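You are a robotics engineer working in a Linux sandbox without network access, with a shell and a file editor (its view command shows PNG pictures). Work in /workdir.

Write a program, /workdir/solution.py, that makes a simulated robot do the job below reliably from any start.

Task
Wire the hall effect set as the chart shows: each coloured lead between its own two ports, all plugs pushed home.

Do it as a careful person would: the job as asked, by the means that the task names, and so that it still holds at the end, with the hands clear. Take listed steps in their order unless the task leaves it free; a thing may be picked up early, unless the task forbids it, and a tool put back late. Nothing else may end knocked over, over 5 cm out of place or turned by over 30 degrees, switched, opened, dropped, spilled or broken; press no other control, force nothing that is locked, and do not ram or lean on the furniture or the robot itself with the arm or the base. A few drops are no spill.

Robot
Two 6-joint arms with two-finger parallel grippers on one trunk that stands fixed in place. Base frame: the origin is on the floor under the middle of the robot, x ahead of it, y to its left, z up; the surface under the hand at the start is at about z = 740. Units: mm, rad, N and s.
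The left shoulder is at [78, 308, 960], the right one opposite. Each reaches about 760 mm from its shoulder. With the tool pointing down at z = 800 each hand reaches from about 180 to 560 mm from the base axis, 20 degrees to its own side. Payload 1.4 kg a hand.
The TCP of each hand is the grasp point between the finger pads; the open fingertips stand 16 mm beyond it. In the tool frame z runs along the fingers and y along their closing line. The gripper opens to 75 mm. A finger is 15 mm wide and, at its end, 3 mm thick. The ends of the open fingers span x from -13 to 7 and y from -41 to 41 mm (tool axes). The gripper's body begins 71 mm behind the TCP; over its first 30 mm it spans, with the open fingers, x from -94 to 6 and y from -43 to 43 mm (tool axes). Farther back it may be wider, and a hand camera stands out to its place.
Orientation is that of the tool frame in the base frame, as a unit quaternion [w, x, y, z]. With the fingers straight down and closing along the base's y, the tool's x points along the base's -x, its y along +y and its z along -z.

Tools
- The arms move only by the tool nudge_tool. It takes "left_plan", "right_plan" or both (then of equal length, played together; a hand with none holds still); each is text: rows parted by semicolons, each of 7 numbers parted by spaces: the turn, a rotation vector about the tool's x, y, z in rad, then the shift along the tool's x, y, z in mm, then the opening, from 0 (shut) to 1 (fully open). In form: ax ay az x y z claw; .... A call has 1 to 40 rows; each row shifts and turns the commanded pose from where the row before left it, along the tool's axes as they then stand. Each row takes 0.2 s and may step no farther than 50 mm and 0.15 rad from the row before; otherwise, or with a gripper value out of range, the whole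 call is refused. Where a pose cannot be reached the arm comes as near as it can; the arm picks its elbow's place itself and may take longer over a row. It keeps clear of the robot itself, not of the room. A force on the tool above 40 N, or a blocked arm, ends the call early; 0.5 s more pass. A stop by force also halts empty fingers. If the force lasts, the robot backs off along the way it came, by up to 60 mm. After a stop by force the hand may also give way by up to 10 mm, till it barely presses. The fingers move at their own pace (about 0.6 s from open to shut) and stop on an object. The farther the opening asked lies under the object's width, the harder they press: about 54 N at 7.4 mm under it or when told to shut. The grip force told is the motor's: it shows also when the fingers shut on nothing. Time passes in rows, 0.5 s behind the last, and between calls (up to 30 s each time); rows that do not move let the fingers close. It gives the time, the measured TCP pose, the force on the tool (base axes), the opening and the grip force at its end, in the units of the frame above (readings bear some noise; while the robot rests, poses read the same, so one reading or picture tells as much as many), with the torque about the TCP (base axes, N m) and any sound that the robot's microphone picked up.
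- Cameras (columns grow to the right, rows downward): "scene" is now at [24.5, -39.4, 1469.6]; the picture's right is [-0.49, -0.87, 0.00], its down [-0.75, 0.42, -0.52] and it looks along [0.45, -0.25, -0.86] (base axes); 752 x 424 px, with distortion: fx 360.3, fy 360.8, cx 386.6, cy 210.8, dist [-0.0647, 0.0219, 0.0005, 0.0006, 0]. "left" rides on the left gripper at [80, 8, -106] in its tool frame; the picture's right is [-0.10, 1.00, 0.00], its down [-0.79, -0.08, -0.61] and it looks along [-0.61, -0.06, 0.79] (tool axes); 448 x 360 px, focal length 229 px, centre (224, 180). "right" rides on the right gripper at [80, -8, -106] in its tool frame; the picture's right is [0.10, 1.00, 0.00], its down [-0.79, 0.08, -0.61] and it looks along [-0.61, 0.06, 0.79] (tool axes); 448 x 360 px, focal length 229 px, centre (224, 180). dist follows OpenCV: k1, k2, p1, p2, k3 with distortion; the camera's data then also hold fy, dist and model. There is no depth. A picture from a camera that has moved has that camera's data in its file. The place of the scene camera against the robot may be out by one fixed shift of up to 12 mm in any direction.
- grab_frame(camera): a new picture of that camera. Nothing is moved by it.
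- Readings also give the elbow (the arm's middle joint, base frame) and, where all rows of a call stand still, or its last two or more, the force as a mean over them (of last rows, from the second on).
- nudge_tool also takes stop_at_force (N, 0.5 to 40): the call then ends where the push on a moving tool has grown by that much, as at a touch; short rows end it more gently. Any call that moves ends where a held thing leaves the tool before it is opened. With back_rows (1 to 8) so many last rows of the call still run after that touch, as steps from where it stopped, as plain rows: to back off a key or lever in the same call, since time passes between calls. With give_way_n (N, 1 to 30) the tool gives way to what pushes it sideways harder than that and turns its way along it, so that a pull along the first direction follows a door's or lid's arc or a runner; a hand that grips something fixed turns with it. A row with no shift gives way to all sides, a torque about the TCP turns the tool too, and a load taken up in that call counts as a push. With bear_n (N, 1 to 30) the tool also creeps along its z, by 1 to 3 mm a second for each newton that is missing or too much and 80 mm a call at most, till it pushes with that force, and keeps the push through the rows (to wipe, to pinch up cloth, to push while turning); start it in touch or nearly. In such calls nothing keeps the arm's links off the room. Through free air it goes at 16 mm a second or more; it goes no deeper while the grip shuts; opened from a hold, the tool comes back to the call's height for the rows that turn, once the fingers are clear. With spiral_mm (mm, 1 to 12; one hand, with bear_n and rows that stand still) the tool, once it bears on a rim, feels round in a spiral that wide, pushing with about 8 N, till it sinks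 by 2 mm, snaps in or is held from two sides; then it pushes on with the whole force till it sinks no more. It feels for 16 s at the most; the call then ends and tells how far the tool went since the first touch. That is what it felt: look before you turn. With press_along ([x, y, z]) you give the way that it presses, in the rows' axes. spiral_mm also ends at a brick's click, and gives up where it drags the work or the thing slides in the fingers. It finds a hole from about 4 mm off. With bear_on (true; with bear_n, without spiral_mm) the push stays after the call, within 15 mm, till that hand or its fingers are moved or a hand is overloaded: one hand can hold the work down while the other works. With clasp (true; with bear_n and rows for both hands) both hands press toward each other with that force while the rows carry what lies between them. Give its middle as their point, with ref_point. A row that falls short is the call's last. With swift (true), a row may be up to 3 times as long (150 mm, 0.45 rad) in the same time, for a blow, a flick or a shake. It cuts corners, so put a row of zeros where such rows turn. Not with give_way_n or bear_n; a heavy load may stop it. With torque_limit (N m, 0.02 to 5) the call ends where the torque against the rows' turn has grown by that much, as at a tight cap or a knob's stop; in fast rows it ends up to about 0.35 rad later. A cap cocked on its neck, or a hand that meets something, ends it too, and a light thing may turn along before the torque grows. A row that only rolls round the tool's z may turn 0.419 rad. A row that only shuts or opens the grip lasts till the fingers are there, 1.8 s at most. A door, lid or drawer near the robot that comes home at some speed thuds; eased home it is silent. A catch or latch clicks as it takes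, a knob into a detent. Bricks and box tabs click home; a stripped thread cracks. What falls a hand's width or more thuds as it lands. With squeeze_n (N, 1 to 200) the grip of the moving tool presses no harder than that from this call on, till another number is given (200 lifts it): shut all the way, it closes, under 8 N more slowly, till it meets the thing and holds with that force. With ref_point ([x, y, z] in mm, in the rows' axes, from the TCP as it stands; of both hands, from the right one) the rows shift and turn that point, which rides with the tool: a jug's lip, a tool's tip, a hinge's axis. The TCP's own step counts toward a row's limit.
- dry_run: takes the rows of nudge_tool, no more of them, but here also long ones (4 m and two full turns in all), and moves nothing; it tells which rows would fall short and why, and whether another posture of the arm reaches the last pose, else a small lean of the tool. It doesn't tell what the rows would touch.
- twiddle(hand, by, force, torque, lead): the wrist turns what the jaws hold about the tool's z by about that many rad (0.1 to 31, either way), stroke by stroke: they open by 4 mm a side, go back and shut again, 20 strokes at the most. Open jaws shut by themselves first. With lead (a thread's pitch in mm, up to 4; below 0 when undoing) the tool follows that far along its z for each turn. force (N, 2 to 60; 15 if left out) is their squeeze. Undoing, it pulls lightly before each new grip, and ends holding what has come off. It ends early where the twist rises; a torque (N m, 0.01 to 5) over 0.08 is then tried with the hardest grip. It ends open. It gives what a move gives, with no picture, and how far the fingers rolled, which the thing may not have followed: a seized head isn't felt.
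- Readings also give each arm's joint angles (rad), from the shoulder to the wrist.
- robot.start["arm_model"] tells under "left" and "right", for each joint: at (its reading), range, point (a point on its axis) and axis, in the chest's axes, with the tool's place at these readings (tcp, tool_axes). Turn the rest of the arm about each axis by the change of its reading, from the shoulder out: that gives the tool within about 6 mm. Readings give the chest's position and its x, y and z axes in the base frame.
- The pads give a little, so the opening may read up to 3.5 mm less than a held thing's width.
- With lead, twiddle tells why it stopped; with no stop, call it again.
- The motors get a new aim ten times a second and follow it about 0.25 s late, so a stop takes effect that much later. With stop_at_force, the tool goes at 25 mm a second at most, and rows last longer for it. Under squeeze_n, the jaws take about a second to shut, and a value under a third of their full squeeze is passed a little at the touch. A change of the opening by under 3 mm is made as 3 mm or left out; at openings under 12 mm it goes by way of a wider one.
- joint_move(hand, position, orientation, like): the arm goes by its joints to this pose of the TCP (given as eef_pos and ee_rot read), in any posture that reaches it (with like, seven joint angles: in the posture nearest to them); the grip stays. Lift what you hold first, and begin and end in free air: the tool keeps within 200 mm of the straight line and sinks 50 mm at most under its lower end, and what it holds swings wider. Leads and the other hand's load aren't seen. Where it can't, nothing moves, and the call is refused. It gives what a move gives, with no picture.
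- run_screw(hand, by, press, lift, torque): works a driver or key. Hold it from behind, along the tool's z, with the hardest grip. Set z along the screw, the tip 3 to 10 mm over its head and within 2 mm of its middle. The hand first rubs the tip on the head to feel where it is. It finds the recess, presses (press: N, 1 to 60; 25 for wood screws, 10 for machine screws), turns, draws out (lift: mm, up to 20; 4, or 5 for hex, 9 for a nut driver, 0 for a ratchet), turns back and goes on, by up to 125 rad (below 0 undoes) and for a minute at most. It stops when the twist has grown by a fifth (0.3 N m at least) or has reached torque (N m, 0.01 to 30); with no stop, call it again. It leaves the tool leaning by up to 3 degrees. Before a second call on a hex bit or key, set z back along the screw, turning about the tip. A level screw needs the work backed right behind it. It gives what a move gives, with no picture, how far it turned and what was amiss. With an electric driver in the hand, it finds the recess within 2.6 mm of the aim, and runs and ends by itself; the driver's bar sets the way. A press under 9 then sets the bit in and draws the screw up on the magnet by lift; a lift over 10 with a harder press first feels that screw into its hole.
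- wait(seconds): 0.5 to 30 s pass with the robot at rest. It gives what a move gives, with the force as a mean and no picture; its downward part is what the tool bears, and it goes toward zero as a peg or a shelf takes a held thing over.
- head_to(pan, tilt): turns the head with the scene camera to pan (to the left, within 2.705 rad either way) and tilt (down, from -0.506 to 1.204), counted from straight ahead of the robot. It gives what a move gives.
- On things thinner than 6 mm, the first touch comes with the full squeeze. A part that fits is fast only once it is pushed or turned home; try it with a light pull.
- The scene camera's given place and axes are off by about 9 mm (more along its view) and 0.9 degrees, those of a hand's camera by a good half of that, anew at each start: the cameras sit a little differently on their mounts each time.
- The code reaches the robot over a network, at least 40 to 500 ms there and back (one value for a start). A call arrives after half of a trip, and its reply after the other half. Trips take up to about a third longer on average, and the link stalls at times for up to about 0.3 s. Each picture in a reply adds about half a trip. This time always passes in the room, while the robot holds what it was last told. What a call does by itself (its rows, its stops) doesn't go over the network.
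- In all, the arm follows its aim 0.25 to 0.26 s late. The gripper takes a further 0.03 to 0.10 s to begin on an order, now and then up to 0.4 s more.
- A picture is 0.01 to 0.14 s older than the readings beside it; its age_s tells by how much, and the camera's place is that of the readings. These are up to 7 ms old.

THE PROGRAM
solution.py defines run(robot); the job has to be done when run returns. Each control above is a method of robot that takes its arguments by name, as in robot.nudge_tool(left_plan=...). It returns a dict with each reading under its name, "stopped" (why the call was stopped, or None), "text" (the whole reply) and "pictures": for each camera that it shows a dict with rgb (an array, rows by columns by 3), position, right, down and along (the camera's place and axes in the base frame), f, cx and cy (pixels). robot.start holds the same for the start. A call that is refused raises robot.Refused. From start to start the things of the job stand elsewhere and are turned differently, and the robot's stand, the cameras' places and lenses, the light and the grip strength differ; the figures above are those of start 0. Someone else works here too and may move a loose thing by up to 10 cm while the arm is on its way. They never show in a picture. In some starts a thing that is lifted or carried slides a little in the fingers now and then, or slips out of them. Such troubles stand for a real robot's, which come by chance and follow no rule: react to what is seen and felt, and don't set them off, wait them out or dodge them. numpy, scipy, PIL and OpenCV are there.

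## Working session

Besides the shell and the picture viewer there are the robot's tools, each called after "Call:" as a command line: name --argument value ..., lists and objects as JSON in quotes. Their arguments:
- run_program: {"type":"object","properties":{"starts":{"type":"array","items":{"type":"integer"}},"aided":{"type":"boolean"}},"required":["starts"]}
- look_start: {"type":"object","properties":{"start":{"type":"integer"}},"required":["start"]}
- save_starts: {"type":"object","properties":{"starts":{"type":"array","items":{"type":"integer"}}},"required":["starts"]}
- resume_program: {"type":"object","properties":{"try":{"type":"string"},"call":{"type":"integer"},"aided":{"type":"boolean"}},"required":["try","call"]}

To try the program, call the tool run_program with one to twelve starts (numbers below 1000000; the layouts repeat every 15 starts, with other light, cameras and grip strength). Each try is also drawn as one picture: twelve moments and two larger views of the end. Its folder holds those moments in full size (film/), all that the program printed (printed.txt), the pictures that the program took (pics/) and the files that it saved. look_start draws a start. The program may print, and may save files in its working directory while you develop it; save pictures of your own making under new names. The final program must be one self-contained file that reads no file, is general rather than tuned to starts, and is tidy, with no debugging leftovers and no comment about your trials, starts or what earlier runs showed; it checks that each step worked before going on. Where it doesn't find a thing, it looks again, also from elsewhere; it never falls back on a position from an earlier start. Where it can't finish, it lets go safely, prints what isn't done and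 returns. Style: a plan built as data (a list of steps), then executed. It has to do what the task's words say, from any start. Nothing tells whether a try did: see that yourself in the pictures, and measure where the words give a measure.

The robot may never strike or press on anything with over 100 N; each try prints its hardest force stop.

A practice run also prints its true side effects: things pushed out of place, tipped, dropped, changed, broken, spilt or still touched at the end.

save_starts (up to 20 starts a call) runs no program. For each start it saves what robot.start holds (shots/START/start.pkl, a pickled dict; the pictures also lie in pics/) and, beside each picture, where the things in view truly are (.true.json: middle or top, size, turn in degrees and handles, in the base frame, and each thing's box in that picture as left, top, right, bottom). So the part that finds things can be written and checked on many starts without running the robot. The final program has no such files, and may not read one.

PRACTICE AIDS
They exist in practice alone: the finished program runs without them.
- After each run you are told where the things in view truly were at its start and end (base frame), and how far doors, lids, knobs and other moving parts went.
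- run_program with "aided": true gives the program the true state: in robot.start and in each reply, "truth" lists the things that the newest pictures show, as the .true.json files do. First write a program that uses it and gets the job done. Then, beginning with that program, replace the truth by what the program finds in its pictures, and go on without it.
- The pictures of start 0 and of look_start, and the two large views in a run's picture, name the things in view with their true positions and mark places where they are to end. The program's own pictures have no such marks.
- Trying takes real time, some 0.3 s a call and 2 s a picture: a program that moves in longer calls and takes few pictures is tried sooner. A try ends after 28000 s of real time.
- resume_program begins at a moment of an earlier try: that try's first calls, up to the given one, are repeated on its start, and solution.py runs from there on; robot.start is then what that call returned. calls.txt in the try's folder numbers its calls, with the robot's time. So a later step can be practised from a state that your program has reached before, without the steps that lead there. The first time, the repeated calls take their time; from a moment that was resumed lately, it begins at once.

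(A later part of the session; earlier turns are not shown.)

```bash
cd /workdir && cat src/e_arm.py
```

```text
# ---------------------------------------------------------------- the arms

JOINTS = [0, 1, 3, 4, 5, 6]                                            # places of the real joints in the readings
STIFFNESS = np.array([80e3, 80e3, 80e3, 10e3, 10e3, 10e3])             # N mm / rad
FRICTION_LAG = np.array([0.007, 0.026, 0.019, 0.026, 0.018, 0.016])    # rad, first guess of what a joint trails by
JOINT_TOLERANCE = np.array([0.0008, 0.001, 0.001, 0.002, 0.002, 0.006])
JOINT_MARGIN = np.array([0.1, 0.1, 0.1, 0.14, 0.14, 0.16])
STRAIGHT_ELBOW = 0.62                                                  # rad, the elbow is kept more bent than this
FULL_OPENING = 75.0
OFFSET, GAIN, PLAY, LOCAL, MOUNT, BENCH = (slice(k, k + 6) for k in range(0, 36, 6))
ERROR_SPREAD = np.r_[[0.025, 0.04, 0.04, 0.06, 0.06, 0.06], [0.025] * 6, [0.0015] * 6,
                     [0.002, 0.0015, 0.0015, 0.003, 0.003, 0.003], [4, 4, 4, 0.007, 0.007, 0.007], [22, 18, 3, 0.001, 0.001, 0.018]]


class Trouble(Exception):
    """A step did not work out; the message says what was seen or felt."""


class Chain:
    """Kinematics of one arm in the base frame."""

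    def __init__(self, model, chest):
        self.axes = np.array([unit(model["axis"][j]) for j in JOINTS])
        self.points = np.array([model["point"][j] for j in JOINTS]) + chest
        self.zero = np.array([model["at"][j] for j in JOINTS])
        u, _, vt = np.linalg.svd(np.array(model["tool_axes"]).T)
        self.tool = pose(np.array(model["tcp"]) + chest, u @ vt)
        self.low, self.high = np.array([model["range"][j] for j in JOINTS]).T

    def frames(self, q):
        """Tool pose, joint axes and points on them."""
        rotation, shift = np.eye(3), np.zeros(3)
        axes, points = np.empty((6, 3)), np.empty((6, 3))
        for j in range(6):
            axes[j], points[j] = rotation @ self.axes[j], rotation @ self.points[j] + shift
            rotation = rotation @ turn(self.axes[j] * (q[j] - self.zero[j]))
            shift = points[j] - rotation @ self.points[j]
        return pose(shift, rotation) @ self.tool, axes, points

    def forward(self, q):
        return self.frames(q)[0]

    def jacobian(self, q):
        tool, axes, points = self.frames(q)
        return tool, np.vstack([np.cross(axes, tool[:3, 3] - points).T, axes.T])

    def solve(self, target, q):
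        """Joint angles for a pose, in the posture of q; None where they would come near a limit."""
        q = np.array(q, float)
        for _ in range(18):
            tool, jacobian = self.jacobian(q)
            step = np.linalg.lstsq(jacobian, difference(target, tool), rcond=None)[0]
            size = np.abs(step).max()
            q += step * min(1.0, 0.5 / max(size, 1e-9))
            q[2] = max(q[2], STRAIGHT_ELBOW)
            if size < 1e-4:
                return q if np.all((q > self.low + JOINT_MARGIN) & (q < self.high - JOINT_MARGIN)) else None
        return None


class Calibration:
    """A Kalman filter over what makes an arm's readings differ from where it is on the bench.

    Each joint has an offset, a gain error, some play, and a local error that fades as the arm travels.
    """

    def __init__(self, chain, camera, middle):
        self.chain, self.camera, self.middle = chain, camera, middle
        self.bench = np.eye(4)
        self.errors = np.zeros(len(ERROR_SPREAD))
        self.errors[PLAY] = 0.002
        self.doubt = np.diag(ERROR_SPREAD ** 2)

    def joints(self, errors, q, taken_up):
        return q + errors[OFFSET] + errors[LOCAL] + errors[GAIN] * (q - self.middle) - errors[PLAY] * taken_up

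    def reading(self, joints, taken_up):
        errors = self.errors
        return (joints - errors[OFFSET] - errors[LOCAL] + errors[GAIN] * self.middle + errors[PLAY] * taken_up) / (1 + errors[GAIN])

    def bench_pose(self, errors):
        return self.bench @ small_pose(errors[BENCH])

    def tool(self, errors, q, taken_up):
        return inverse(self.bench_pose(errors)) @ self.chain.forward(self.joints(errors, q, taken_up))

    def mount(self, errors):
        return self.camera @ small_pose(errors[MOUNT])

    def travel(self, angle):
        kept = np.ones(len(self.errors))
        kept[LOCAL] = math.exp(-angle / 0.5)
        self.errors = self.errors * kept
        self.doubt = self.doubt * np.outer(kept, kept) + np.diag(ERROR_SPREAD ** 2 * (1 - kept ** 2))

    def spread(self, measure):
        """Standard deviations of a function of the errors."""
        root = np.linalg.cholesky(self.doubt)
        value = measure(self.errors)
        return np.linalg.norm([(measure(self.errors + 0.01 * column) - value) * 100 for column in root.T], axis=0)

    def learn(self, misfit, limit=5.0):
        """Takes in a measurement, given as its misfit in standard deviations, unless it is too far from all that is known."""
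        root = np.linalg.cholesky(self.doubt)
        fit = least_squares(lambda z: np.r_[z, misfit(self.errors + root @ z)], np.zeros(len(root)), method="lm", max_nfev=400)
        count = len(fit.fun) - len(root)
        if 2 * fit.cost > limit ** 2 + 2 * count:
            return False
        self.errors = self.errors + root @ fit.x
        self.doubt = root @ np.linalg.inv(fit.jac.T @ fit.jac) @ root.T
        return True


class Arm:
    """One arm, steered in the bench frame, with its errors and its friction made up for joint by joint."""

    def __init__(self, robot, side):
        self.robot, self.side, self.outward = robot, side, 1 if side == "left" else -1
        self.chain = Chain(robot.start["arm_model"][side], np.round(robot.start["chest position"]))
        self.sounds, self.sockets, self.other = [], {}, None
        self.read(robot.start)
        self.command, self.opening = self.q.copy(), FULL_OPENING
        self.lag = {1: FRICTION_LAG.copy(), -1: -FRICTION_LAG}
        self.middle = self.chain.solve(pose([430, self.outward * 170, 800], hand_rotation(0, 0.5)), [0.3, 0.4, 1.9, 0.4, 1.6, 0])
        self.parked = self.chain.solve(pose([230, self.outward * 480, 980], hand_rotation(self.outward * 0.6, 0)), self.middle)
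        camera = inverse(self.chain.forward(self.q)) @ camera_pose(robot.start["pictures"][side])
        self.calibration = Calibration(self.chain, camera, self.middle)

    # where the arm is

    def read(self, reply):
        """Takes in the readings; the tool's pose is read more finely than the joints, so it refines them."""
        self.reply = reply
        self.sounds += [line for line in reply["text"].splitlines() if line.startswith("heard")]
        q = np.array(reply[self.side + "_joint angles"])[JOINTS]
        tool, jacobian = self.chain.jacobian(q)
        read = pose(reply[self.side + "_eef_pos"], from_quaternion(reply[self.side + "_ee_rot"]))
        weights = np.array([10, 10, 10, 1000, 1000, 1000.0])
        rows = np.vstack([jacobian * weights[:, None], np.eye(6) * 1200])
        self.q = q + np.linalg.lstsq(rows, np.r_[difference(read, tool) * weights, np.zeros(6)], rcond=None)[0]
        self.width = reply[self.side + "_grip_width"]

    @property
    def taken_up(self):
        """To which side each joint's play is taken up."""
        return np.clip((self.command - self.q) / FRICTION_LAG * 2, -1, 1)

    @property
    def joints(self):
        return self.calibration.joints(self.calibration.errors, self.q, self.taken_up)

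    @property
    def tool(self):
        return self.calibration.tool(self.calibration.errors, self.q, self.taken_up)

    @property
    def mount(self):
        return self.calibration.mount(self.calibration.errors)

    @property
    def bench(self):
        return self.calibration.bench_pose(self.calibration.errors)

    def solve(self, tool, near=None):
        return self.chain.solve(self.bench @ tool, self.middle if near is None else near)

    # commands

    def rows(self, commands, longest=1.0):
        """Rows of nudge_tool that lead the commanded pose through these joint angles."""
        rows, last = [], self.chain.forward(self.command)
        for command in commands:
            start, goal = last, self.chain.forward(command)
            step = difference(goal, start) / longest
            count = max(1, math.ceil(max(np.linalg.norm(step[:3]) / 48, np.linalg.norm(step[3:]) / 0.145)))
            for k in range(1, count + 1):
                following = between(start, goal, k / count)
                local = inverse(last) @ following
                numbers = [*turn_vector(local[:3, :3]), *local[:3, 3], self.opening / FULL_OPENING]
                rows.append(" ".join(f"{n:.6f}" for n in numbers))
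                last = following
        return rows

    def play(self, commands):
        """Runs the commands; where the robot cuts them short, takes up its command anew and raises Trouble."""
        commands = [np.clip(c, self.chain.low + 0.005, self.chain.high - 0.005) for c in commands]
        rows, before = self.rows(commands), self.q
        for first in range(0, len(rows), 40):
            self.read(self.robot.nudge_tool(**{self.side + "_plan": ";".join(rows[first:first + 40])}))
            amiss = self.reply["stopped"] or next((line for line in self.reply["text"].splitlines() if "out of reach" in line), None)
            if amiss:
                self.hold_here()
                raise Trouble(f"{self.side} arm: {amiss}")
        self.command = commands[-1]
        self.calibration.travel(np.linalg.norm(self.q - before))

    def has_heard(self, word):
        return any(word in sound for sound in self.sounds)

    def hold_here(self):
        """Makes the pose where the arm is its commanded pose; the robot does the same to the other arm."""
        tool = self.chain.forward(self.q)
        self.command = self.q.copy()
        try:
            self.read(self.robot.joint_move(hand=self.side, position=[float(v) for v in tool[:3, 3]],
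                                            orientation=to_quaternion(tool[:3, :3]),
                                            like=self.reply[self.side + "_joint angles"]))
        except self.robot.Refused as refusal:
            print(f"{self.side} arm: {refusal}")
        self.other.read(self.reply)
        self.other.command = self.other.q.copy()

    def lead(self, path):
        """Commands that make the joints follow a path, each ahead of it by its lag, and the way each joint goes last."""
        commands, command, expected, ways = [], self.command.copy(), self.joints, np.zeros(6, int)
        for joints in path:
            moving = np.abs(joints - expected) > JOINT_TOLERANCE
            ways = np.where(moving, np.sign(joints - expected), ways)
            command = np.where(moving, self.command_for(joints, ways), command)
            expected = np.where(moving, joints, expected)
            commands.append(command)
        return commands, ways

    def command_for(self, joints, ways):
        return self.calibration.reading(joints, ways) + np.where(ways > 0, self.lag[1], self.lag[-1]) * np.abs(ways)

    def follow(self, path, rest=1):
        """Follows a path of joint angles; where it comes to rest, the joints' lags are learnt anew."""
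        before = self.q
        commands, ways = self.lead(path)
        self.play(commands + commands[-1:] * rest)
        if rest:
            for way in (1, -1):
                seen = way * np.clip(way * (self.command - self.q), 0.3 * FRICTION_LAG, 2 * FRICTION_LAG)
                moved = (ways == way) & (way * (self.q - before) > 0.004) & (way * (path[-1] - path[len(path) // 2]) >= 0)
                self.lag[way] = np.where(moved, 0.4 * self.lag[way] + 0.6 * seen, self.lag[way])

    def route(self, waypoints, start=None):
        """Joint angles along straight lines through waypoints (poses or joint angles); None if one is out of reach."""
        path = [self.joints if start is None else start]
        for waypoint in waypoints:
            first, last = path[-1], waypoint if waypoint.ndim == 1 else self.solve(waypoint)
            if last is None:
                return None
            ends = self.chain.forward(first), self.chain.forward(last)
            count = math.ceil(np.linalg.norm(difference(*ends)[:3]) / 70)
            for share in np.arange(1, count) / max(count, 1):
                plain = first + (last - first) * share
                straight = self.chain.solve(pose(between(*ends, share)[:3, 3], self.chain.forward(plain)[:3, :3]), plain)
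                path.append(plain if straight is None or np.abs(straight - plain).max() > 0.6 else straight)
            path.append(last)

    def timed(self, path, speed):
        """A path cut into rows, eased in and out; speed is the top speed in mm a second."""
        tools = [self.chain.forward(joints) for joints in path]
        steps = [difference(b, a) for a, b in zip(tools, tools[1:])]
        lengths = np.r_[0, np.cumsum([max(np.linalg.norm(s[:3]), 330 * np.linalg.norm(s[3:]), 1e-6) for s in steps])]
        count = math.ceil(lengths[-1] / (speed * 0.2)) + 2
        pace = np.minimum(np.minimum(np.arange(1, count + 1) / 2, np.arange(count, 0, -1) / 3), 1)
        along = np.cumsum(pace) / pace.sum() * lengths[-1]
        return np.stack([np.interp(along, lengths, angles) for angles in np.transpose(path)], axis=1)

    def move(self, *waypoints, speed=220.0, rest=1):
        path = self.route(waypoints)
        if path is None:
            raise Trouble(f"{self.side} arm cannot reach {np.round(waypoints[-1][:3, 3])}")
        self.follow(self.timed(path, speed), rest)

    def can_move(self, *waypoints):
        """Whether the waypoints are in reach, with the arm clear of the robot itself."""
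        path = self.route(waypoints)
        if path is None:
            return False
        readings = [self.calibration.reading(joints, 0) for joints in path[1::-(-len(path) // 30)]] + [self.calibration.reading(path[-1], 0)]
        return "fall short" not in self.robot.dry_run(**{self.side + "_plan": ";".join(self.rows(readings, 20))})["text"]

    def press(self, tools, way, force, point):
        """Goes through poses against a contact at a point of the tool, pushing with force N along way."""
        way, joints, ways, commands = self.bench[:3, :3] @ way, self.joints, self.taken_up, []
        for tool in tools:
            last, joints = joints, self.solve(tool, joints)
            if joints is None:
                raise Trouble(f"{self.side} arm is at the end of its reach")
            frame, jacobian = self.chain.jacobian(joints)
            motion = np.linalg.solve(jacobian, np.r_[way, 0, 0, 0]) + (joints - last if commands else 0)
            ways = np.where(np.abs(motion) > 2e-4, np.sign(motion), ways)
            load = jacobian.T @ np.r_[way, np.cross(frame[:3, :3] @ point, way)] * force / STIFFNESS
            commands.append(self.command_for(joints, ways) + load)
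        self.play(commands * 2 if len(commands) == 1 else commands)

    def relax(self):
        """Eases off any push."""
        self.play([self.command + (self.q - self.command) * share for share in (0.4, 0.75, 1.0)])

    def grip(self, opening):
        """Works the fingers; a jolt as they meet something halts them, so then they are told again."""
        self.opening = opening
        try:
            self.play([self.command] * 2)
        except Trouble:
            self.play([self.command] * 2)

    def learn_table(self, q, taken_up):
        """Refines the calibration by readings at which the fingertips stood on the table."""
        self.calibration.learn(lambda errors: apply(self.calibration.tool(errors, q, taken_up), FINGER_TIP * [1, 0, 1])[2:] / 1.2, 3.0)

    # looking

    def look(self, open_ports, empty=True):
        """A picture of the hand's camera in the bench frame; the sockets and fingertips in it refine the calibration."""
        calibration, q, taken_up = self.calibration, self.q, self.taken_up
        view = View(self.robot.grab_frame(camera=self.side)["pictures"][self.side], self.mount)

        def camera(errors):
            return calibration.tool(errors, q, taken_up) @ calibration.mount(errors)

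        if empty:
            spread = calibration.spread(lambda errors: view.moved(calibration.mount(errors)).project(FINGER_TIP)).max()
            tips = find_fingertips(view, self.width, int(min(4 + 3 * spread, 22)))
            points = np.array([on_finger(FINGER_TIP, self.width, way) for way in tips])
            if tips:
                calibration.learn(lambda errors: (view.moved(calibration.mount(errors)).project(points) - list(tips.values())).ravel() / 0.7)
        hidden = hand_mask(view.moved(self.mount), self.width)
        view = view.moved(camera(calibration.errors))
        ahead = view.frame[:3, 3] * [0, 1, 0] + UP * PORT_HEIGHT
        doubt = 0.015 + 3.5 * calibration.spread(lambda errors: unit(apply(inverse(camera(errors)), ahead))).max()
        steps = int(calibration.spread(lambda errors: camera(errors)[:1, 3])[0] / 7)
        self.sockets = max((find_sockets(view.moved(shifted(view.frame, AHEAD * 17 * step)), hidden, open_ports, doubt)
                            for step in sorted(range(-steps, steps + 1), key=abs)), key=len)
        ports, pixels = list(self.sockets), list(self.sockets.values())
        enough = len(ports) >= (1 if doubt < 0.06 else 2 if doubt < 0.12 else 4) and (doubt < 0.12 or len(set(ON_STAGE[ports])) == 2)
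        if not (enough and calibration.learn(lambda errors: (view.moved(camera(errors)).project(PORTS[ports]) - pixels).ravel() / 0.6)):
            self.sockets = {}
        return view.moved(camera(calibration.errors)), hidden
```

```bash
cd /workdir && sed -n 1,300p src/g_job.py
```

```text
# ---------------------------------------------------------------- the job

HEAD_TILT = 0.92
CARRY_HEIGHT = 85.0           # of the tool over the table
PIN_WAYS = (((-26, 25), (-12, 25), (-7, 0)),           # depth and height of a pin that goes over any cord in front of its port,
            ((-26, -17), (-9, -17), (-7, 0)))          # and of one that goes under it
SEATING_FORCES, PULLING_FORCES = (14, 17, 20, 22, 24), (7, 9, 12, 15, 18, 21)
WIGGLE, WIDE_WIGGLE = (0.028, 0.028), (0.1, 0.03)      # rad, up and down and to the sides
GIVE = 0.33                   # mm by which the readings run ahead of the pin for each newton
SAG = 0.0009                  # rad by which the pin dips for each newton
SAFE_RISK = 4.5
DOUBTFUL_GAP, OPEN_GAP = 1.0, 2.4                      # mm by which a plug is seen to stand out beyond its neighbours
TRIES_FOR_PORT, TRIES_FOR_LEAD, TRIES_IN_ALL, PASSES = 7, 12, 70, 4
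TRIOS = [range(first, first + 3) for first in range(0, len(PORTS), 3)]       # ports that are inspected together


class Job:
    """The steps of the wiring, and what is known between them."""

    def __init__(self, robot):
        self.robot = robot
        self.arms = [Arm(robot, side) for side in ("left", "right")]
        self.arms[0].other, self.arms[1].other = self.arms[::-1]
        self.bench = self.chart = self.head = self.seen = None
        self.grip = self.held = None      # the grip at work, and the pose in the tool frame of what it holds
        self.pan, self.order, self.tries = 0.0, list(COLOURS), 0
        self.filled = set()               # ports whose plug has snapped in
        self.standing = set()             # ports in which a plug may stand short of home
        self.jams, self.unplugged = [], []  # the ports in which a plug has jammed, and the leads taken out of their way
        self.inspected = set()            # ports that were looked at since a lead was last handled
        self.freed = set()                # leads that were lifted clear of the others
        self.mishaps, self.laid = [], []  # the pieces at which a grip has failed, and the places where plugs were laid

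    @property
    def arm(self):
        return self.grip.arm

    def open_ports(self, colour=None):
        return [port for port in (self.chart[colour] if colour else range(len(PORTS))) if port not in self.filled]

    def colour_of(self, port):
        return next(colour for colour in COLOURS if port in self.chart[colour])

    def anchors(self, colour):
        """Where a lead's cord leaves those of its plugs that are home."""
        return [PORTS[port] + AHEAD * (BOOT_END - SLEEVE_END) for port in self.chart[colour] if port in self.filled]

    # looking at the bench

    def park(self):
        """Takes the empty hands up and out of the scene camera's view."""
        for arm in self.arms:
            if np.abs(arm.joints - arm.parked).max() > 0.25:
                low = self.bench is not None and arm.tool[2, 3] < 130
                up = [shifted(arm.tool, UP * (130 - arm.tool[2, 3]) - AHEAD * 20)] if low else []
                arm.move(*(up if arm.route(up) is not None else []), arm.parked, speed=235, rest=0)

    def scene_views(self):
        """Pictures of the bench in its frame: first the usual one, then with the head turned elsewhere."""
        self.park()
        for pan, tilt in ((0, 0), (0.3, 0.05), (-0.3, 0.05), (0, -0.15), (0, 0.2)):
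            wanted = [self.pan + pan, HEAD_TILT + tilt]
            if self.head != wanted:
                self.robot.head_to(pan=wanted[0], tilt=wanted[1])
                self.head = wanted
            view = View(self.robot.grab_frame(camera="scene")["pictures"]["scene"])
            bench, fit = find_bench(view, self.bench)
            if fit > (0.8 if self.bench is None else 0.6):
                yield view.moved(inverse(bench) @ view.frame), bench

    def find_set(self):
        for view, bench in self.scene_views():
            self.chart = read_chart(view)
            if self.chart:
                self.bench, self.pan = bench, math.atan2(bench[1, 3], bench[0, 3])
                for arm in self.arms:
                    arm.calibration.bench = bench
                return
        raise Trouble("the three boxes and their chart are not seen clearly")

    def calibrate(self, arm):
        """Looks at the sockets from poses like those of the work, until the arm knows where it is."""
        self.park()
        arm.calibration.errors[BENCH] = arm.other.calibration.errors[BENCH]
        out, good, way_in = arm.outward, 0, UP * 60
        for number in range(12):
            back, inner = max(-170, 365 - arm.bench[0, 3]), out * 20 - arm.bench[1, 3]
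            x, y, z, yaw, tilt, roll, opening = [
                (back, out * 156, 110, 0, 0.8, 0, 75), (back + 30, inner + out * 40, 80, -out * 0.3, 0.7, 0, 75),
                (back, inner, 65, out * 0.5, 0.45, 0, 24), (-80, inner + out * 20, 65, 0, 0.5, out * 0.4, 12),
                (-80, out * 270, 65, 0, 0.55, 0, 24), (back, out * 300, 65, -out * 0.6, 0.45, 0, 24)][number % 6]
            tool = pose([x, y, z], turn([-roll, 0, 0]) @ hand_rotation(yaw, tilt))
            if number >= 6 and good >= 4:
                return
            if (good or z > 70) and arm.can_move(shifted(tool, way_in), tool):
                arm.opening = opening
                arm.move(shifted(tool, way_in), tool)
                arm.look(self.open_ports())
                good, way_in = good + (len(arm.sockets) >= 3), UP * 0
        if good < 3:
            raise Trouble(f"the {arm.side} hand's camera does not find the sockets")

    def failures(self, piece):
        return sum(other.colour == piece.colour and np.linalg.norm(other.position - piece.position) < 20 for other in self.mishaps)

    def survey(self, colour):
        """Surveys the table, also from elsewhere while no plug of a colour is seen; gives the pieces by which its lead can be taken."""
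        plugs, surveys = [], []
        for view, _ in self.scene_views():
            surveys.append(Survey(view))
            plugs = sorted(surveys[-1].plugs(colour), key=lambda plug: 0.12 * self.failures(plug) - plug.score)
            if plugs:
                break
        if not surveys:
            raise Trouble("the three boxes are not seen")
        self.seen, plugs = surveys[-1 if plugs else 0], plugs[:len(self.open_ports(colour))]
        return plugs + self.seen.cords(colour, plugs, self.anchors(colour))

    # choosing

    def grips(self, pieces):
        """All ways to take one of the pieces, the best first."""
        found = []
        for piece, arm, backward in itertools.product(pieces, self.arms, (False, True)):
            for tilt in CORD_TILTS if piece.lead else PLUG_TILTS:
                grip = Grip(arm, piece, tilt, backward)
                if grip.is_possible(self.filled):
                    grip.risk = copy.copy(grip).avoid(self.seen.view, self.seen.shares, 3.0) + 5 * self.failures(piece)
                    grip.cost += grip.risk + 8 * max(0.7 - piece.score, 0)
                    found.append(grip)
        return sorted(found, key=lambda grip: grip.cost)

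    def deliveries(self, grips, ports):
        """Pairs of a grip and a port that its arm can take the plug to, the best first."""
        found = []
        for grip, port in itertools.product(grips, ports):
            reach = None if grip.backward or grip.piece.lead else roll_for(grip.arm, grip.held(), port)
            if reach:
                found.append((grip.cost + reach[1] + np.linalg.norm(PORTS[port] - grip.piece.position) / 150, grip, port))
        return [(grip, port) for _, grip, port in sorted(found, key=lambda option: option[0])]

    def places(self, colour, port, allowed):
        """Free places, the best first, from which an arm could take a plug to a port."""
        distance = np.mean([arm.bench[0, 3] for arm in self.arms])
        options = grid(np.arange(max(365 - distance, MAT_FRONT + 70), -104, 15.0), np.arange(-360, 361, 15.0), [0, -0.45, 0.45, -1, 1])
        points = np.c_[options[:, :2], [SLEEVE_RADIUS] * len(options)]
        ahead, partner = yaw_rotations(options[:, 2])[:, :, 0], sum(self.chart[colour]) - port
        costs = (sum(self.seen.crowding(colour, points + ahead * along) * weight for along, weight in ((-22, 10), (-6, 22), (12, 10)))
                 + np.linalg.norm(points - PORTS[port], axis=1) / 200 + np.abs(options[:, 2])
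                 + 2 * ~uncrossed(points.T, PORTS[partner], port, partner)
                 + np.maximum(395 - distance - options[:, 0], 0) / 40 + np.maximum(options[:, 0] + 135, 0) / 30
                 + sum(0.6 * (np.linalg.norm(points - place.position, axis=1) < 35) for place in self.laid if place.colour == colour))
        takers = [(arm, tilt) for arm in self.arms for tilt in (0.5, 0.6)
                  if roll_for(arm, Grip(arm, Plug(colour, points[0], 0), tilt).held(), port)]
        for k in np.argsort(costs)[:len(costs) // 2]:
            place = Plug(colour, points[k], options[k, 2])
            if allowed(place) and any(Grip(arm, Plug(colour, points[k] - LEFT * arm.outward * 30 + AHEAD * 10, place.yaw), tilt)
                                      .is_possible(self.filled) for arm, tilt in takers):
                yield place

    def settings_down(self, grip, port):
        """The grip as it would stand with its plug laid at one free place or another, the best first.

        A cord that is held too near its plugged end for any of them is taken toward them as far as it goes.
        """
        piece, anchors = grip.piece, self.anchors(grip.piece.colour)

        def at(place):
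            laid = piece.laid(place)
            return grip.moved_to(laid.at(tethered(laid.position, laid, anchors)))

        def allowed(place, short):
            down = at(place)
            return (np.linalg.norm((down.piece.plug().position - place.position)[:2]) < short
                    and np.linalg.norm(down.piece.position - piece.position) > 25 and down.is_possible(self.filled))
        for short in (15, 300) if piece.lead else (1,):
            yield from map(at, self.places(piece.colour, port, lambda place: allowed(place, short)))

    def plan_lift(self, grip, ports):
        """Actions that lift a lead clear by one plug, lay the other where it can be taken, and deliver or set down the first."""
        colour, arm = grip.piece.colour, grip.arm
        port = next((port for _, port in self.deliveries([grip], ports)), None)
        if port is None:
            port, other = sorted(ports, key=lambda p: -arm.outward * PORTS[p, 1])
            ends = [(down.piece.position, (self.set_down, down)) for down in itertools.islice(self.settings_down(grip, port), 0, 30, 6)]
        else:
            other = next(p for p in ports if p != port)
            ends = [(PORTS[port], (self.insert, port))]
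        for end, last in ends:
            def allowed(place):
                offset = apply(inverse(place.frame), end)
                return (abs(offset[1]) > 70 and np.linalg.norm(offset) < 280 and abs(place.yaw) < 0.5
                        and all(arm.solve(tool) is not None for tool in laying_path(grip, place, end)))
            for tail in itertools.islice(self.places(colour, other, allowed), 0, 40, 4):
                path = laying_path(grip, tail, end)
                if arm.can_move(*path):
                    return [(self.pick, grip), (self.lift_out, path), last]
        return None

    def plan_shift(self, grip, ports):
        """Actions that bring a plug, held by itself or by its cord, to where it can be taken to its port."""
        port = min(ports, key=lambda port: np.linalg.norm(PORTS[port] - grip.piece.position))
        for down in itertools.islice(self.settings_down(grip, port), 0, 16, 4):
            if grip.arm.can_move(down.tool(120), down.tool()):
                return [(self.pick, grip), (self.draw_out if grip.piece.lead else self.set_down, down)]
        return None

    def next_actions(self, colour):
        """What to do next for a lead, as a list of actions with their arguments."""
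        ports = self.open_ports(colour)
        for port in self.standing.intersection(ports):
            return [(self.reseat, port)]
        grips = self.grips(self.survey(colour))
        direct = self.deliveries(grips, ports)
        choices = [(grip, port) for grip, port in direct if grip.risk < SAFE_RISK]
        if len(ports) == 2:
            both = [(a, p) for a, p in choices
                    if any(uncrossed(a.piece.position, b.piece.position, p, q) and uncrossed(PORTS[p], b.piece.position, p, q) for b, q in choices)]
            far = any(np.linalg.norm(PORTS[port] - grip.piece.position) > 260 for grip, port in both[:1])
            tangled = far or self.seen.touches(colour, filter(self.anchors, COLOURS))
            choices = (both or choices) if colour in self.freed else ([] if tangled else both)
        for grip, port in choices[:6]:
            if grip.arm.can_move(grip.tool(120), grip.tool()):
                return [(self.pick, grip), (self.insert, port)]
        served = dict(reversed(direct))
        for grip in sorted(grips, key=lambda grip: grip.cost - 1.5 * (grip in served))[:16]:
            if grip.arm.can_move(grip.tool(120), grip.tool()):
                if len(ports) == 1 and grip in served:
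                    return [(self.pick, grip), (self.insert, served[grip])]
                actions = len(ports) == 2 and not grip.piece.lead and self.plan_lift(grip, ports) or self.plan_shift(grip, ports)
                if actions:
                    return actions
        raise Trouble(f"no hand can take the {colour} lead" if grips else f"no part of the {colour} lead is seen within reach")

    # handling a lead

    def pick(self, grip):
        """Takes a lying plug or cord: looks at it from above, sets the fingertips on the table beside it, and closes."""
        self.grip, self.held, self.inspected = grip, None, set()
        arm, expected, daring = grip.arm, grip.piece, SAFE_RISK + 4 * self.failures(grip.piece)
        self.mishaps.append(expected)
        arm.opening = 25.0
        arm.move(grip.tool(120), grip.tool(50))
        view, hidden = arm.look(self.open_ports())
        shares = table_shares(view, 61, hidden)
        seen = expected.seen_in(view, shares[expected.colour])
        if seen is None:
            self.mishaps.append(expected)
            raise Trouble(f"the {expected} is not there")
        grip.piece = seen
        grip.risk = grip.avoid(view, shares, 2.0)
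        if grip.risk > daring:
            raise Trouble(f"the {grip.piece} lies too close to another cord")
        if not grip.is_possible(self.filled):
            raise Trouble(f"the {grip.piece} cannot be taken as it lies")
        arm.opening = grip.opening
        arm.move(shifted(grip.tool(32), -heading(grip.piece.yaw + math.pi * grip.backward) * 3), grip.tool(15), speed=120)
        self.touch_table(grip)
        touch, self.held = (arm.q, arm.taken_up), grip.held(arm.tool)
        arm.grip(0)
        width = arm.width
        if not expected.widths[0] < width < expected.widths[1]:
            arm.grip(grip.opening)
            raise Trouble(f"the fingers closed to {width} mm on the {grip.piece}")
        arm.learn_table(*touch)
        arm.move(shifted(arm.tool, UP * 22), speed=100, rest=0)
        self.mishaps.pop()

    def touch_table(self, grip):
        self.arm.move(grip.tool(2), speed=50, rest=0)
        with contextlib.suppress(Trouble):
            self.arm.press([grip.tool()], -UP, 2.5, FINGER_TIP * [1, 0, 1])

    def is_holding(self):
        return self.held is not None and self.arm.opening == 0 and self.arm.width > self.grip.piece.widths[0] / 2

    def bring(self, *waypoints, speed, rest=1):
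        """Moves what the hand holds, and checks that it is still there and that no cord holds the hand back."""
        self.arm.move(*waypoints, speed=speed, rest=rest)
        if not self.is_holding():
            raise Trouble(f"the {self.grip.piece.name} has left the fingers")
        short = np.linalg.norm(difference(self.arm.tool, waypoints[-1])[:3])
        if short > 14:
            raise Trouble(f"the hand is held back by {short:.0f} mm")

    def rising(self):
        """The waypoint, if one is needed, that takes the hand up over the other leads.

        A plug also goes backward and dips its pin, so that a cord which lies on the pin slides off.
        """
        tool, options = self.arm.tool, ((25, 0.45), (25, 0), (0, 0))
        for back, dip in options[2 if self.grip.piece.lead else self.grip.backward:] if tool[2, 3] < CARRY_HEIGHT else []:
            up = tool @ self.held @ pose(-AHEAD * back, turn(LEFT * dip)) @ inverse(self.held)
            up[2, 3] = CARRY_HEIGHT
            if hand_is_clear(up, 11, []) and self.arm.can_move(up):
                return [up]
        return []
```

```bash
cd /workdir && sed -n 300,600p src/g_job.py; cat src/h_run.py; cat dev/harness.py dev/m1.py
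```

```text
    def lift_out(self, path):
        """Lifts the held lead until it hangs free, then lays it down along a path."""
        self.bring(*self.rising(), *raising_path(self.arm, self.arm.tool), path[0], speed=170, rest=4)
        self.arm.move(*path[1:], speed=150, rest=0)
        self.freed.add(self.grip.piece.colour)

    def draw_out(self, grip):
        """Lifts the held cord until its plug hangs free, and lets it down so that the plug comes to lie ahead of the hand."""
        arm, cord = self.arm, grip.piece
        hanging = [shifted(arm.tool, UP * (cord.lead + 15)), shifted(grip.tool(cord.lead + 35), heading(cord.yaw) * (cord.trail + 10))]
        hanging = [pose(tethered(tool[:3, 3], cord, self.anchors(cord.colour)), tool[:3, :3]) for tool in hanging]
        hanging = [tool for tool in hanging if arm.solve(tool) is not None and hand_is_clear(tool, 0, self.filled)]
        self.bring(*(hanging or [grip.tool(CARRY_HEIGHT)]), speed=150, rest=3)
        self.bring(grip.tool(10), speed=110)
        self.release(grip)

    def set_down(self, grip):
        """Lays what the hand holds on the table."""
        self.bring(*self.rising(), grip.tool(CARRY_HEIGHT - 15), grip.tool(14), speed=170)
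        self.touch_table(grip)
        self.release(grip)

    def release(self, grip):
        self.arm.grip(grip.opening)
        self.arm.move(grip.tool(35), speed=120, rest=0)
        self.laid.append(grip.piece.plug())

    def insert(self, port):
        """Brings the held plug's pin to a port, feels for the hole and pushes the plug home; lays it down anew if that fails."""
        arm, taken, misses, bias = self.arm, self.held, [], np.zeros(2)
        reach = roll_for(arm, taken, port)
        if reach:
            self.approach(port, reach[0])
        for number in range(TRIES_FOR_PORT):
            reach = reach and self.look_at_plug(taken, 0.41 * (number > 1)) and roll_for(arm, self.held, port)
            if not reach:
                break
            roll, as_taken = reach[0], (arm.tool[:3, :3] @ (apply(self.held, PIN) - apply(taken, PIN)))[1:]
            shift = likeliest_shift([(0.0, 1.0), (as_taken, 0.4 / (1 + np.sum(as_taken ** 2) / 16))], misses)
            way = PIN_WAYS[self.jams.count(port) % len(PIN_WAYS)]
            self.bring(*(aimed(self.held, port, roll, depth, shift + bias + [0, over]) for depth, over in way), speed=70)
            self.standing.add(port)
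            arm.move(aimed(self.held, port, roll, 3, shift + bias), speed=45, rest=0)
            touched = self.pin_in(port)[1:]
            bias += 0.7 * np.clip(shift - touched, -5, 5) * (np.abs(shift - touched) > 1.2)
            if self.sinks_in(port, roll):
                if self.seat(port, roll, (3,)):
                    return
                self.approach(port, roll)
            else:
                misses.append(touched)
                arm.relax()
                self.bring(shifted(arm.tool, -AHEAD * 18), aimed(self.held, port, roll, -27), speed=90)
                self.standing.remove(port)
        self.lay_aside(port)
        raise Trouble(f"the plug did not go into port {PORT_NAMES[port]} as it was held")

    def regrip(self, port, gap):
        """Takes hold of the plug that stands in a port, gap mm short of home; gives the hand's roll."""
        self.park()
        lying, options = Plug(self.colour_of(port), [-120, PORTS[port, 1], SLEEVE_RADIUS], 0), []
        for grip in (Grip(arm, lying, tilt) for arm in self.arms for tilt in (0.5, 0.6)):
            held = grip.held() @ pose(UP * 3)
            if reach := roll_for(grip.arm, held, port):
                options.append((grip.cost + reach[1], grip, held, reach[0]))
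        if not options:
            raise Trouble(f"no hand reaches port {PORT_NAMES[port]}")
        _, self.grip, self.held, roll = min(options, key=lambda option: option[0])
        arm, around = self.arm, aimed(self.held, port, roll, PIN_DEPTH - gap)
        arm.opening = 23.0
        arm.move(shifted(around, [-30, 0, 90]), shifted(around, turn([roll, 0, 0]) @ [-8, 0, 32]))
        arm.move(around, speed=70)
        arm.grip(0)
        if arm.width < Plug.widths[0]:
            self.let_go(roll)
            if port not in self.gaps(TRIOS[port // 3]):
                self.standing.discard(port)
                self.filled.discard(port)
            raise Trouble(f"the fingers found no plug in port {PORT_NAMES[port]}")
        arm.sounds.clear()
        return roll

    def reseat(self, port):
        """Grips anew a plug that stands in a port short of home, and pushes it home.

        One that jams is taken out and inserted the other way round the cord that it has pinched. If it jams again,
        it is laid down, and that cord's lead is unplugged to be wired later.
        """
        self.inspected = set()
        if self.seat(port, self.regrip(port, 5.0), PULLING_FORCES):
            return
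        self.jams.append(port)
        if self.jams.count(port) % len(PIN_WAYS):
            self.insert(port)
        else:
            self.lay_aside(port)
            self.clear(port)

    def clear(self, port):
        """Unplugs the nearer end of the lead whose cord most likely lies across a port."""
        self.survey(self.colour_of(port))
        signs = self.seen.in_front_of(port)
        suspects = [(abs(PORTS[other, 1] - PORTS[port, 1]) / 200 - signs[colour] + 0.6 * self.unplugged.count(colour), other)
                    for colour in COLOURS if port not in self.chart[colour] for other in self.filled.intersection(self.chart[colour])]
        for _, other in sorted(suspects)[:1]:
            self.unplugged.append(self.colour_of(other))
            roll = self.regrip(other, 1.5)
            self.filled.remove(other)
            self.standing.add(other)
            self.take_out(other, roll, PULLING_FORCES)
            self.lay_aside(other)

    def lay_aside(self, port):
        """Lays the held plug down where it can be taken to its port again."""
        self.set_down(next(self.settings_down(self.grip, port), self.grip))

    def press_again(self, port, gap):
        """Grips anew a plug that has snapped in, and pushes it the rest of the way."""
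        roll = self.regrip(port, gap + 1.5)
        self.push_home(port, roll)
        self.let_go(roll)

    def approach(self, port, roll):
        before = aimed(self.held, port, roll, -27)
        self.bring(*self.rising(), shifted(before, [-18, 0, 45]), before, speed=190)

    def look_at_plug(self, taken, least_fit):
        """Looks at the sockets and at how the plug now sits in the fingers; false if that is unclear or they have lost its sleeve."""
        view, hidden = self.arm.look(self.open_ports(), empty=False)
        ground = np.median(view.rgb[table_mask(view, hidden)], axis=0)
        seen, fit = fit_held_plug(view.moved(self.arm.mount), ground, self.grip.piece.colour, taken)
        self.held = seen if fit > 0.26 else taken
        return self.arm.width > Plug.widths[0] and max(fit, 0) >= least_fit

    def pin_in(self, port):
        """Where the tip of the held plug's pin is, from the mouth of a port."""
        return apply(self.arm.tool @ self.held, PIN) - PORTS[port]

    def shove(self, port, roll, force, wiggle=None):
        """Pushes the held plug toward a port (below 0: pulls it), perhaps wiggling it; gives how deep its pin then is."""
        leans = [(0, 0), *(wiggle * heading(angle)[:2] for angle in np.arange(9) * math.pi / 4), (0, 0)] if wiggle else [(0, 0)]
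        (depth, *shift), way = self.pin_in(port), np.sign(force)
        try:
            self.arm.press([aimed(self.held, port, roll, depth + 3 * way, shift, (pitch - SAG * force, yaw)) for pitch, yaw in leans],
                           AHEAD * way, abs(force), apply(self.held, PIN))
        except Trouble:
            force = 3 * way
        return self.pin_in(port)[0] - GIVE * force

    def sinks_in(self, port, roll):
        """Whether the pin meets something and then gives way to a push, as it does in the hole and not on the box's front."""
        self.arm.sounds.clear()
        first = self.shove(port, roll, 3)
        if first > 11:
            return False
        depth = self.shove(port, roll, 11)
        if 0.4 < depth - first < 2.5 and depth < 8:
            depth = self.shove(port, roll, 13, WIDE_WIGGLE)
        return depth - first > 2.5 or depth > 8 or self.arm.has_heard("snap")

    def seat(self, port, roll, pulls):
        """Pushes a plug home and lets go of it (true) or, if it does not snap in, takes it out again (false)."""
        if not self.push_home(port, roll):
            self.take_out(port, roll, pulls)
            return False
        self.standing.remove(port)
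        self.filled.add(port)
        self.let_go(roll)
        return True

    def take_out(self, port, roll, pulls):
        if not self.pull_out(port, roll, pulls):
            self.let_go(roll)
            raise Trouble(f"the plug stands in port {PORT_NAMES[port]} short of home")
        self.standing.remove(port)

    def push_home(self, port, roll):
        """Pushes harder and harder until the plug snaps in, and then once more; gives whether it did."""
        for force in SEATING_FORCES:
            self.shove(port, roll, force, WIGGLE)
            if self.arm.has_heard("snap"):
                self.shove(port, roll, min(force + 3, 22))
                return True
        return False

    def pull_out(self, port, roll, forces):
        """Pulls harder and harder until the hand comes away; gives whether it did so with the plug."""
        self.arm.relax()
        start = self.pin_in(port)[0]
        for force in forces:
            if self.shove(port, roll, -force, WIGGLE) < start - 12:
                self.arm.relax()
                return self.is_holding()
        return False

    def let_go(self, roll):
        self.held = None
        self.arm.relax()
        self.arm.grip(23.0)
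        self.arm.move(shifted(self.arm.tool, turn([roll, 0, 0]) @ [-14, 0, 32]), speed=100, rest=0)

    def recover(self):
        """Puts what a hand still holds back where it lay, unless it sticks in a port, and opens the fingers."""
        if self.is_holding() and all(np.linalg.norm(self.pin_in(port) - AHEAD * 12) > 16 for port in self.standing | self.filled):
            self.mishaps.append(self.grip.piece)
            with contextlib.suppress(Trouble):
                self.set_down(self.grip)
        if self.grip and self.arm.opening == 0:
            self.arm.grip(22.0)

    # the steps of the plan

    def choose_order(self):
        """Orders the leads: those whose plugs lie nearest to the boxes, and would be covered by the others, come first."""
        for view, _ in itertools.islice(self.scene_views(), 1):
            survey = Survey(view)
            self.order.sort(key=lambda colour: -min([plug.position[0] for plug in survey.plugs(colour)[:2]], default=-500))

    def wire(self, rank):
        """Works on a lead until both its plugs are home."""
        colour = self.order[rank]
        for _ in range(TRIES_FOR_LEAD):
            if not self.open_ports(colour) or self.tries == TRIES_IN_ALL:
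                return
            self.tries += 1
            try:
                for action, argument in self.next_actions(colour):
                    action(argument)
            except Trouble as trouble:
                print(f"{colour} lead: {trouble}")
                self.recover()

    def gaps(self, ports):
        """How far the plugs in neighbouring ports stand out beyond the deepest of them, for those that are seen clearly."""
        arm = self.arms[int(PORTS[ports[0], 1] < 0)]
        seen = {port: [] for port in ports if port in self.filled | self.standing}
        self.park()
        way_in = [-60, 0, 40]
        for beyond in (72, 52, 62, 90):
            tool = looking_along(arm, arm.outward * (np.abs(PORTS[ports, 1]).max() + beyond))
            if any(len(gaps) < 2 for gaps in seen.values()) and arm.can_move(shifted(tool, way_in), tool):
                arm.opening = 15.0
                arm.move(shifted(tool, way_in), tool)
                (view, _), way_in = arm.look([]), UP * 0
                outs = {port: out for port in seen if (out := standing_out(view, port)) is not None}
                deepest = [out for out in outs.values() if out < min(outs.values()) + 0.8]
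                for port, out in outs.items():
                    seen[port].append(out - min(np.mean(deepest), 3.0))
        return {port: np.median(gaps) for port, gaps in seen.items() if gaps}

    def inspect(self, ports):
        """Looks whether the plugs in neighbouring ports are fully home, and pushes those in doubt once more."""
        if self.inspected.issuperset(ports):
            return
        gaps = self.gaps(ports)
        doubtful = [port for port in ports if port in self.filled and gaps.get(port, math.inf) > DOUBTFUL_GAP]
        for port in doubtful:
            self.press_again(port, gaps.get(port, 2.0))
        for port, gap in (self.gaps(ports) if doubtful else gaps).items():
            if port in self.filled and gap > OPEN_GAP:
                print(f"The plug in port {PORT_NAMES[port]} stands {gap:.1f} mm short of home.")
                self.filled.remove(port)
                self.standing.add(port)
        self.inspected.update(ports)

    def report(self):
        if self.chart is None:
            print("Not done: no lead is wired.")
        for colour in COLOURS if self.chart else []:
            for port in self.open_ports(colour):
                print(f"Not done: the {colour} lead is not plugged into port {PORT_NAMES[port]}.")


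def perform(job, step, *arguments):
    """Carries out a step of the plan, a second time if it fails; gives whether it worked."""
    for _ in range(2):
        try:
            step(*arguments)
            return True
        except (Trouble, job.robot.Refused) as trouble:
            print(f"{step.__name__}: {trouble}")
            with contextlib.suppress(Trouble, job.robot.Refused):
                job.recover()
    return False


def run(robot):
    job = Job(robot)
    preparing = [(job.find_set,), *((job.calibrate, arm) for arm in job.arms), (job.choose_order,)]
    wiring = [(job.wire, rank) for rank in range(len(COLOURS))]
    checking = [(job.inspect, ports) for ports in TRIOS]
    for step in preparing + (wiring + checking) * PASSES:
        if not perform(job, *step) and step in preparing:
            break
    perform(job, job.park)
    job.report()

import pickle, time, sys
np.set_printoptions(suppress=True, linewidth=200, precision=2)
LOG = []
FILES = [open('log.pkl', 'wb')]
def flush(keep=0):
    while len(LOG) > keep:
        if FILES[-1].tell() > 25e6: FILES[-1].close(); FILES.append(open(f'log{len(FILES)}.pkl', 'wb'))
        pickle.dump(LOG.pop(0), FILES[-1])
    FILES[-1].flush()
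HOME = {}
def watch(spy):
    job = JOBS[-1] if JOBS else None
    if not (job and job.bench is not None and spy.truth): return
    for t in spy.truth:
        if not t['name'].endswith(' plug'): continue
        p = apply(inverse(job.bench), t['centre'])
        for port in job.filled:
            colour = next(c for c in COLOURS if port in job.chart[c])
            if t['name'].startswith(colour) and abs(p[1] - PORTS[port, 1]) < 22 and abs(p[2] - 35) < 12 and p[0] > -50:
                if HOME.get(port) != t['centre'][0]:
                    if port in HOME or t['centre'][0] % 50 != 43: print(f'    MOVED #{spy.calls} {colour} {PORT_NAMES[port]} {HOME.get(port)} -> {t["centre"]}')
                    HOME[port] = t['centre'][0]
JOBS = []
_init = Job.__init__
def init(self, robot): _init(self, robot); JOBS.append(self)
Job.__init__ = init
def note(kind, **kw): flush(6); LOG.append(dict(kind=kind, **kw))
class Spy:
    def __init__(self, robot):
        self.robot, self.start, self.Refused = robot, robot.start, robot.Refused; self.time = 0; self.calls = 0; self.job = None; self.truth = robot.start.get('truth'); pickle.dump(robot.start, FILES[0])
    def __getattr__(self, name):
        def call(**kw):
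            r = getattr(self.robot, name)(**kw); self.calls += 1
            self.time = r.get('time', self.time); self.truth = r.get('truth', self.truth)
            if name == 'grab_frame': self.pic = r['pictures'][kw['camera']]; note('pic', cam=kw['camera'], pic=self.pic, truth=r.get('truth'), call=self.calls, time=self.time)
            else: note('call', name=name, kw=kw, call=self.calls, time=self.time, reply={k: v for k, v in r.items() if k != 'pictures'})
            watch(self)
            for line in r.get('text', '').splitlines():
                if line.startswith('heard') and 'snap' not in line: print('   ', self.calls, line)
            if r.get('stopped') and 'blocked' not in r['stopped']: print('   ', self.calls, r['stopped'][:100])
            return r
        return call
_look = Arm.look
def look(self, *a, **k):
    before = self.tool; e0 = self.calibration.errors.copy(); d0 = self.calibration.doubt.copy()
    v, h = _look(self, *a, **k)
    LOG[-1].update(q=self.q.copy(), c=self.command.copy(), width=self.width, frame=v.frame, tool=self.tool, before=before, mount=self.mount, bench=self.bench, bench0=self.calibration.bench, sockets=self.sockets, errors=self.calibration.errors.copy(), e0=e0, d0=d0, args=(a, k))
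    return v, h
Arm.look = look
_follow = Arm.follow
def follow(self, path, rest=1):
    q0, c0, j0, lag = self.q.copy(), self.command.copy(), self.joints, {w: l.copy() for w, l in self.lag.items()}
    _follow(self, path, rest)
    note('move', side=self.side, q0=q0, c0=c0, j0=j0, lag=lag, path=np.array(path), q=self.q.copy(), c=self.command.copy(), joints=self.joints, rest=rest, time=self.reply['time'],
         err=difference(self.chain.forward(self.joints), self.chain.forward(path[-1])))
Arm.follow = follow
def save(robot): flush()
def truth_of(job):
    a = job.arm; T = [t for t in (job.robot.truth or []) if t['name'] == job.grip.piece.colour + ' plug']
    if not T: return None
    tcp = a.chain.forward(a.q)[:3, 3]; t = min(T, key=lambda t: np.linalg.norm(np.array(t['centre']) - tcp))
    return t['centre'], t['yaw'], t.get('tilt')
def traced(name):
    f = getattr(Job, name)
    def g(self, *a, **k):
        d = a[0]
        if isinstance(d, Grip): d = f'{d.arm.side} {d.piece} tilt {d.tilt} back {d.backward} cost {d.cost:.1f}' + f' lead {d.piece.lead:.0f} plug {d.piece.plug().position[:2].round()}' * bool(d.piece.lead)
        elif isinstance(d, list): d = d[0][:3, 3]
        print(f'[{self.robot.time:.0f} #{self.robot.calls}] {name} {d}'); note('step', name=name, arg=str(d), call=self.robot.calls, time=self.robot.time)
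        r = f(self, *a, **k)
        if name == 'pick' and (self.grip.risk > 2 or self.grip.piece.lead): print(f'    held risk {self.grip.risk:.1f} width {self.arm.width}')
        return r
    setattr(Job, name, g)
for _n in ('pick', 'lift_out', 'set_down', 'draw_out', 'insert', 'reseat', 'press_again', 'clear'): traced(_n)
FIT = []
_fit = fit_held_plug
def fit_held_plug(view, ground, colour, held):
    r = _fit(view, ground, colour, held); FIT[:] = r; return r
_measure = Job.look_at_plug
def look_at_plug(self, taken, least):
    r = _measure(self, taken, least); d = inverse(taken) @ FIT[0]
    for l in LOG[-1:]:
        if l['kind'] == 'pic': l.update(held0=taken.copy(), held=self.held.copy(), colour=self.grip.piece.colour, true=truth_of(self), fit=FIT[1])
    LOOK[:] = [f'#{self.robot.calls} fit {FIT[1]:.2f} pitch {math.degrees(math.asin(d[2, 0])):.0f} pin {(apply(d, PIN) - PIN).round(1)} sock {len(self.arm.sockets)}']
    if not (r and roll_for(self.arm, self.held, 5 if self.arm.outward > 0 else 6)): print('    look', *LOOK, truth_of(self) or '', self.arm.width)
    return r
Job.look_at_plug = look_at_plug
SEQ, LOOK = [], []
_shove = Job.shove
def shove(self, port, roll, force, wiggle=None):
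    d = _shove(self, port, roll, force, wiggle)
    SEQ.append(f"{force}{'W' if wiggle == WIDE_WIGGLE else ''}:{d:.1f}" + '!' * bool(self.arm.has_heard('snap')) + (f"({(truth_of(self)[0][0] - 18) % 50 - 25:.0f})" if truth_of(self) else ''))
    return d
Job.shove = shove
_sinks = Job.sinks_in
def sinks_in(self, port, roll):
    t0, tr0 = apply(self.arm.tool @ self.held, PIN) - PORTS[port], truth_of(self); SEQ.clear()
    r = _sinks(self, port, roll)
    note('push', port=port, side=self.arm.side, roll=roll, touch=t0, true0=tr0, seq=list(SEQ), ok=r, true1=truth_of(self), colour=self.grip.piece.colour, held=self.held.copy(), call=self.robot.calls)
    print('    try', PORT_NAMES[port], *LOOK, 'roll', abs(roll), 'touch', t0.round(1), tr0 or '', *SEQ, 'IN' if r else 'miss'); SEQ.clear()
    return r
Job.sinks_in = sinks_in
_home = Job.push_home
def push_home(self, port, roll):
    r = _home(self, port, roll); print('    home', *SEQ, *['UNSEATED'] * (not r)); note('home', seq=list(SEQ), port=port, colour=self.grip.piece.colour); SEQ.clear()
    return r
Job.push_home = push_home
_pull = Job.pull_out
def pull_out(self, port, roll, forces):
    r = _pull(self, port, roll, forces); print('    pull', *SEQ, 'OUT' if r else 'STAYS', truth_of(self) or ''); SEQ.clear()
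    return r
Job.pull_out = pull_out
_report = Job.report
def report(self):
    _report(self); self.robot.job = self
    for v, _ in itertools.islice(self.scene_views(), 1): pass
Job.report = report
_gaps = Job.gaps
def gaps(self, ports):
    r = _gaps(self, ports); print(f'    gaps #{self.robot.calls}', *[f'{PORT_NAMES[p]} {r[p]:.2f}' if p in r else f'{PORT_NAMES[p]} ?' for p in ports]); return r
Job.gaps = gaps
import traceback
_run = run
def run(robot):
    robot = Spy(robot)
    try:
        _run(robot)
        end = f'FILLED {len(robot.job.filled)} time {robot.time:.0f} calls {robot.calls}'
    except Exception as e:
        print(traceback.format_exc()); end = 'CRASH ' + repr(e)[:150]
    finally: save(robot)
    print(' ' * 2600)
    print(end)
```

```bash
cd /workdir && ls runs | tail -15 && cat sm2.sh && grep -v '^ *$' runs/028_57/printed.txt | cut -c1-200 | head -220
```

```text
025_start51
026_start40
027_start40
028_start52
028_start53
028_start54
028_start55
028_start56
028_start57
028_start58
028_start59
028_start60
028_start61
028_start62
028_start63
#!/bin/bash
# troubles only, short
for r in runs/$1_*; do echo "== ${r#runs/}: picks $(grep -c '] pick' $r/printed.txt) lifts $(grep -c '] lift_out' $r/printed.txt) draws $(grep -c '] draw_out' $r/printed.txt) tries $(grep -c '  try ' $r/printed.txt) in $(grep -c ' IN$' $r/printed.txt) close $(grep -c 'too close' $r/printed.txt) again $(grep -c press_again $r/printed.txt)"; grep -v -E '^\[.*(pick|lift_out|insert|set_down|draw_out|press_again)|^    try|^    held|^    home.*[0-9!b)] *$|^ *$|too close|^FILLED|^    gaps[^?]*$|stopped in row' $r/printed.txt | cut -c1-140 | tail -${2:-14}; donegrep: runs/028_57/printed.txt: No such file or directory
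```

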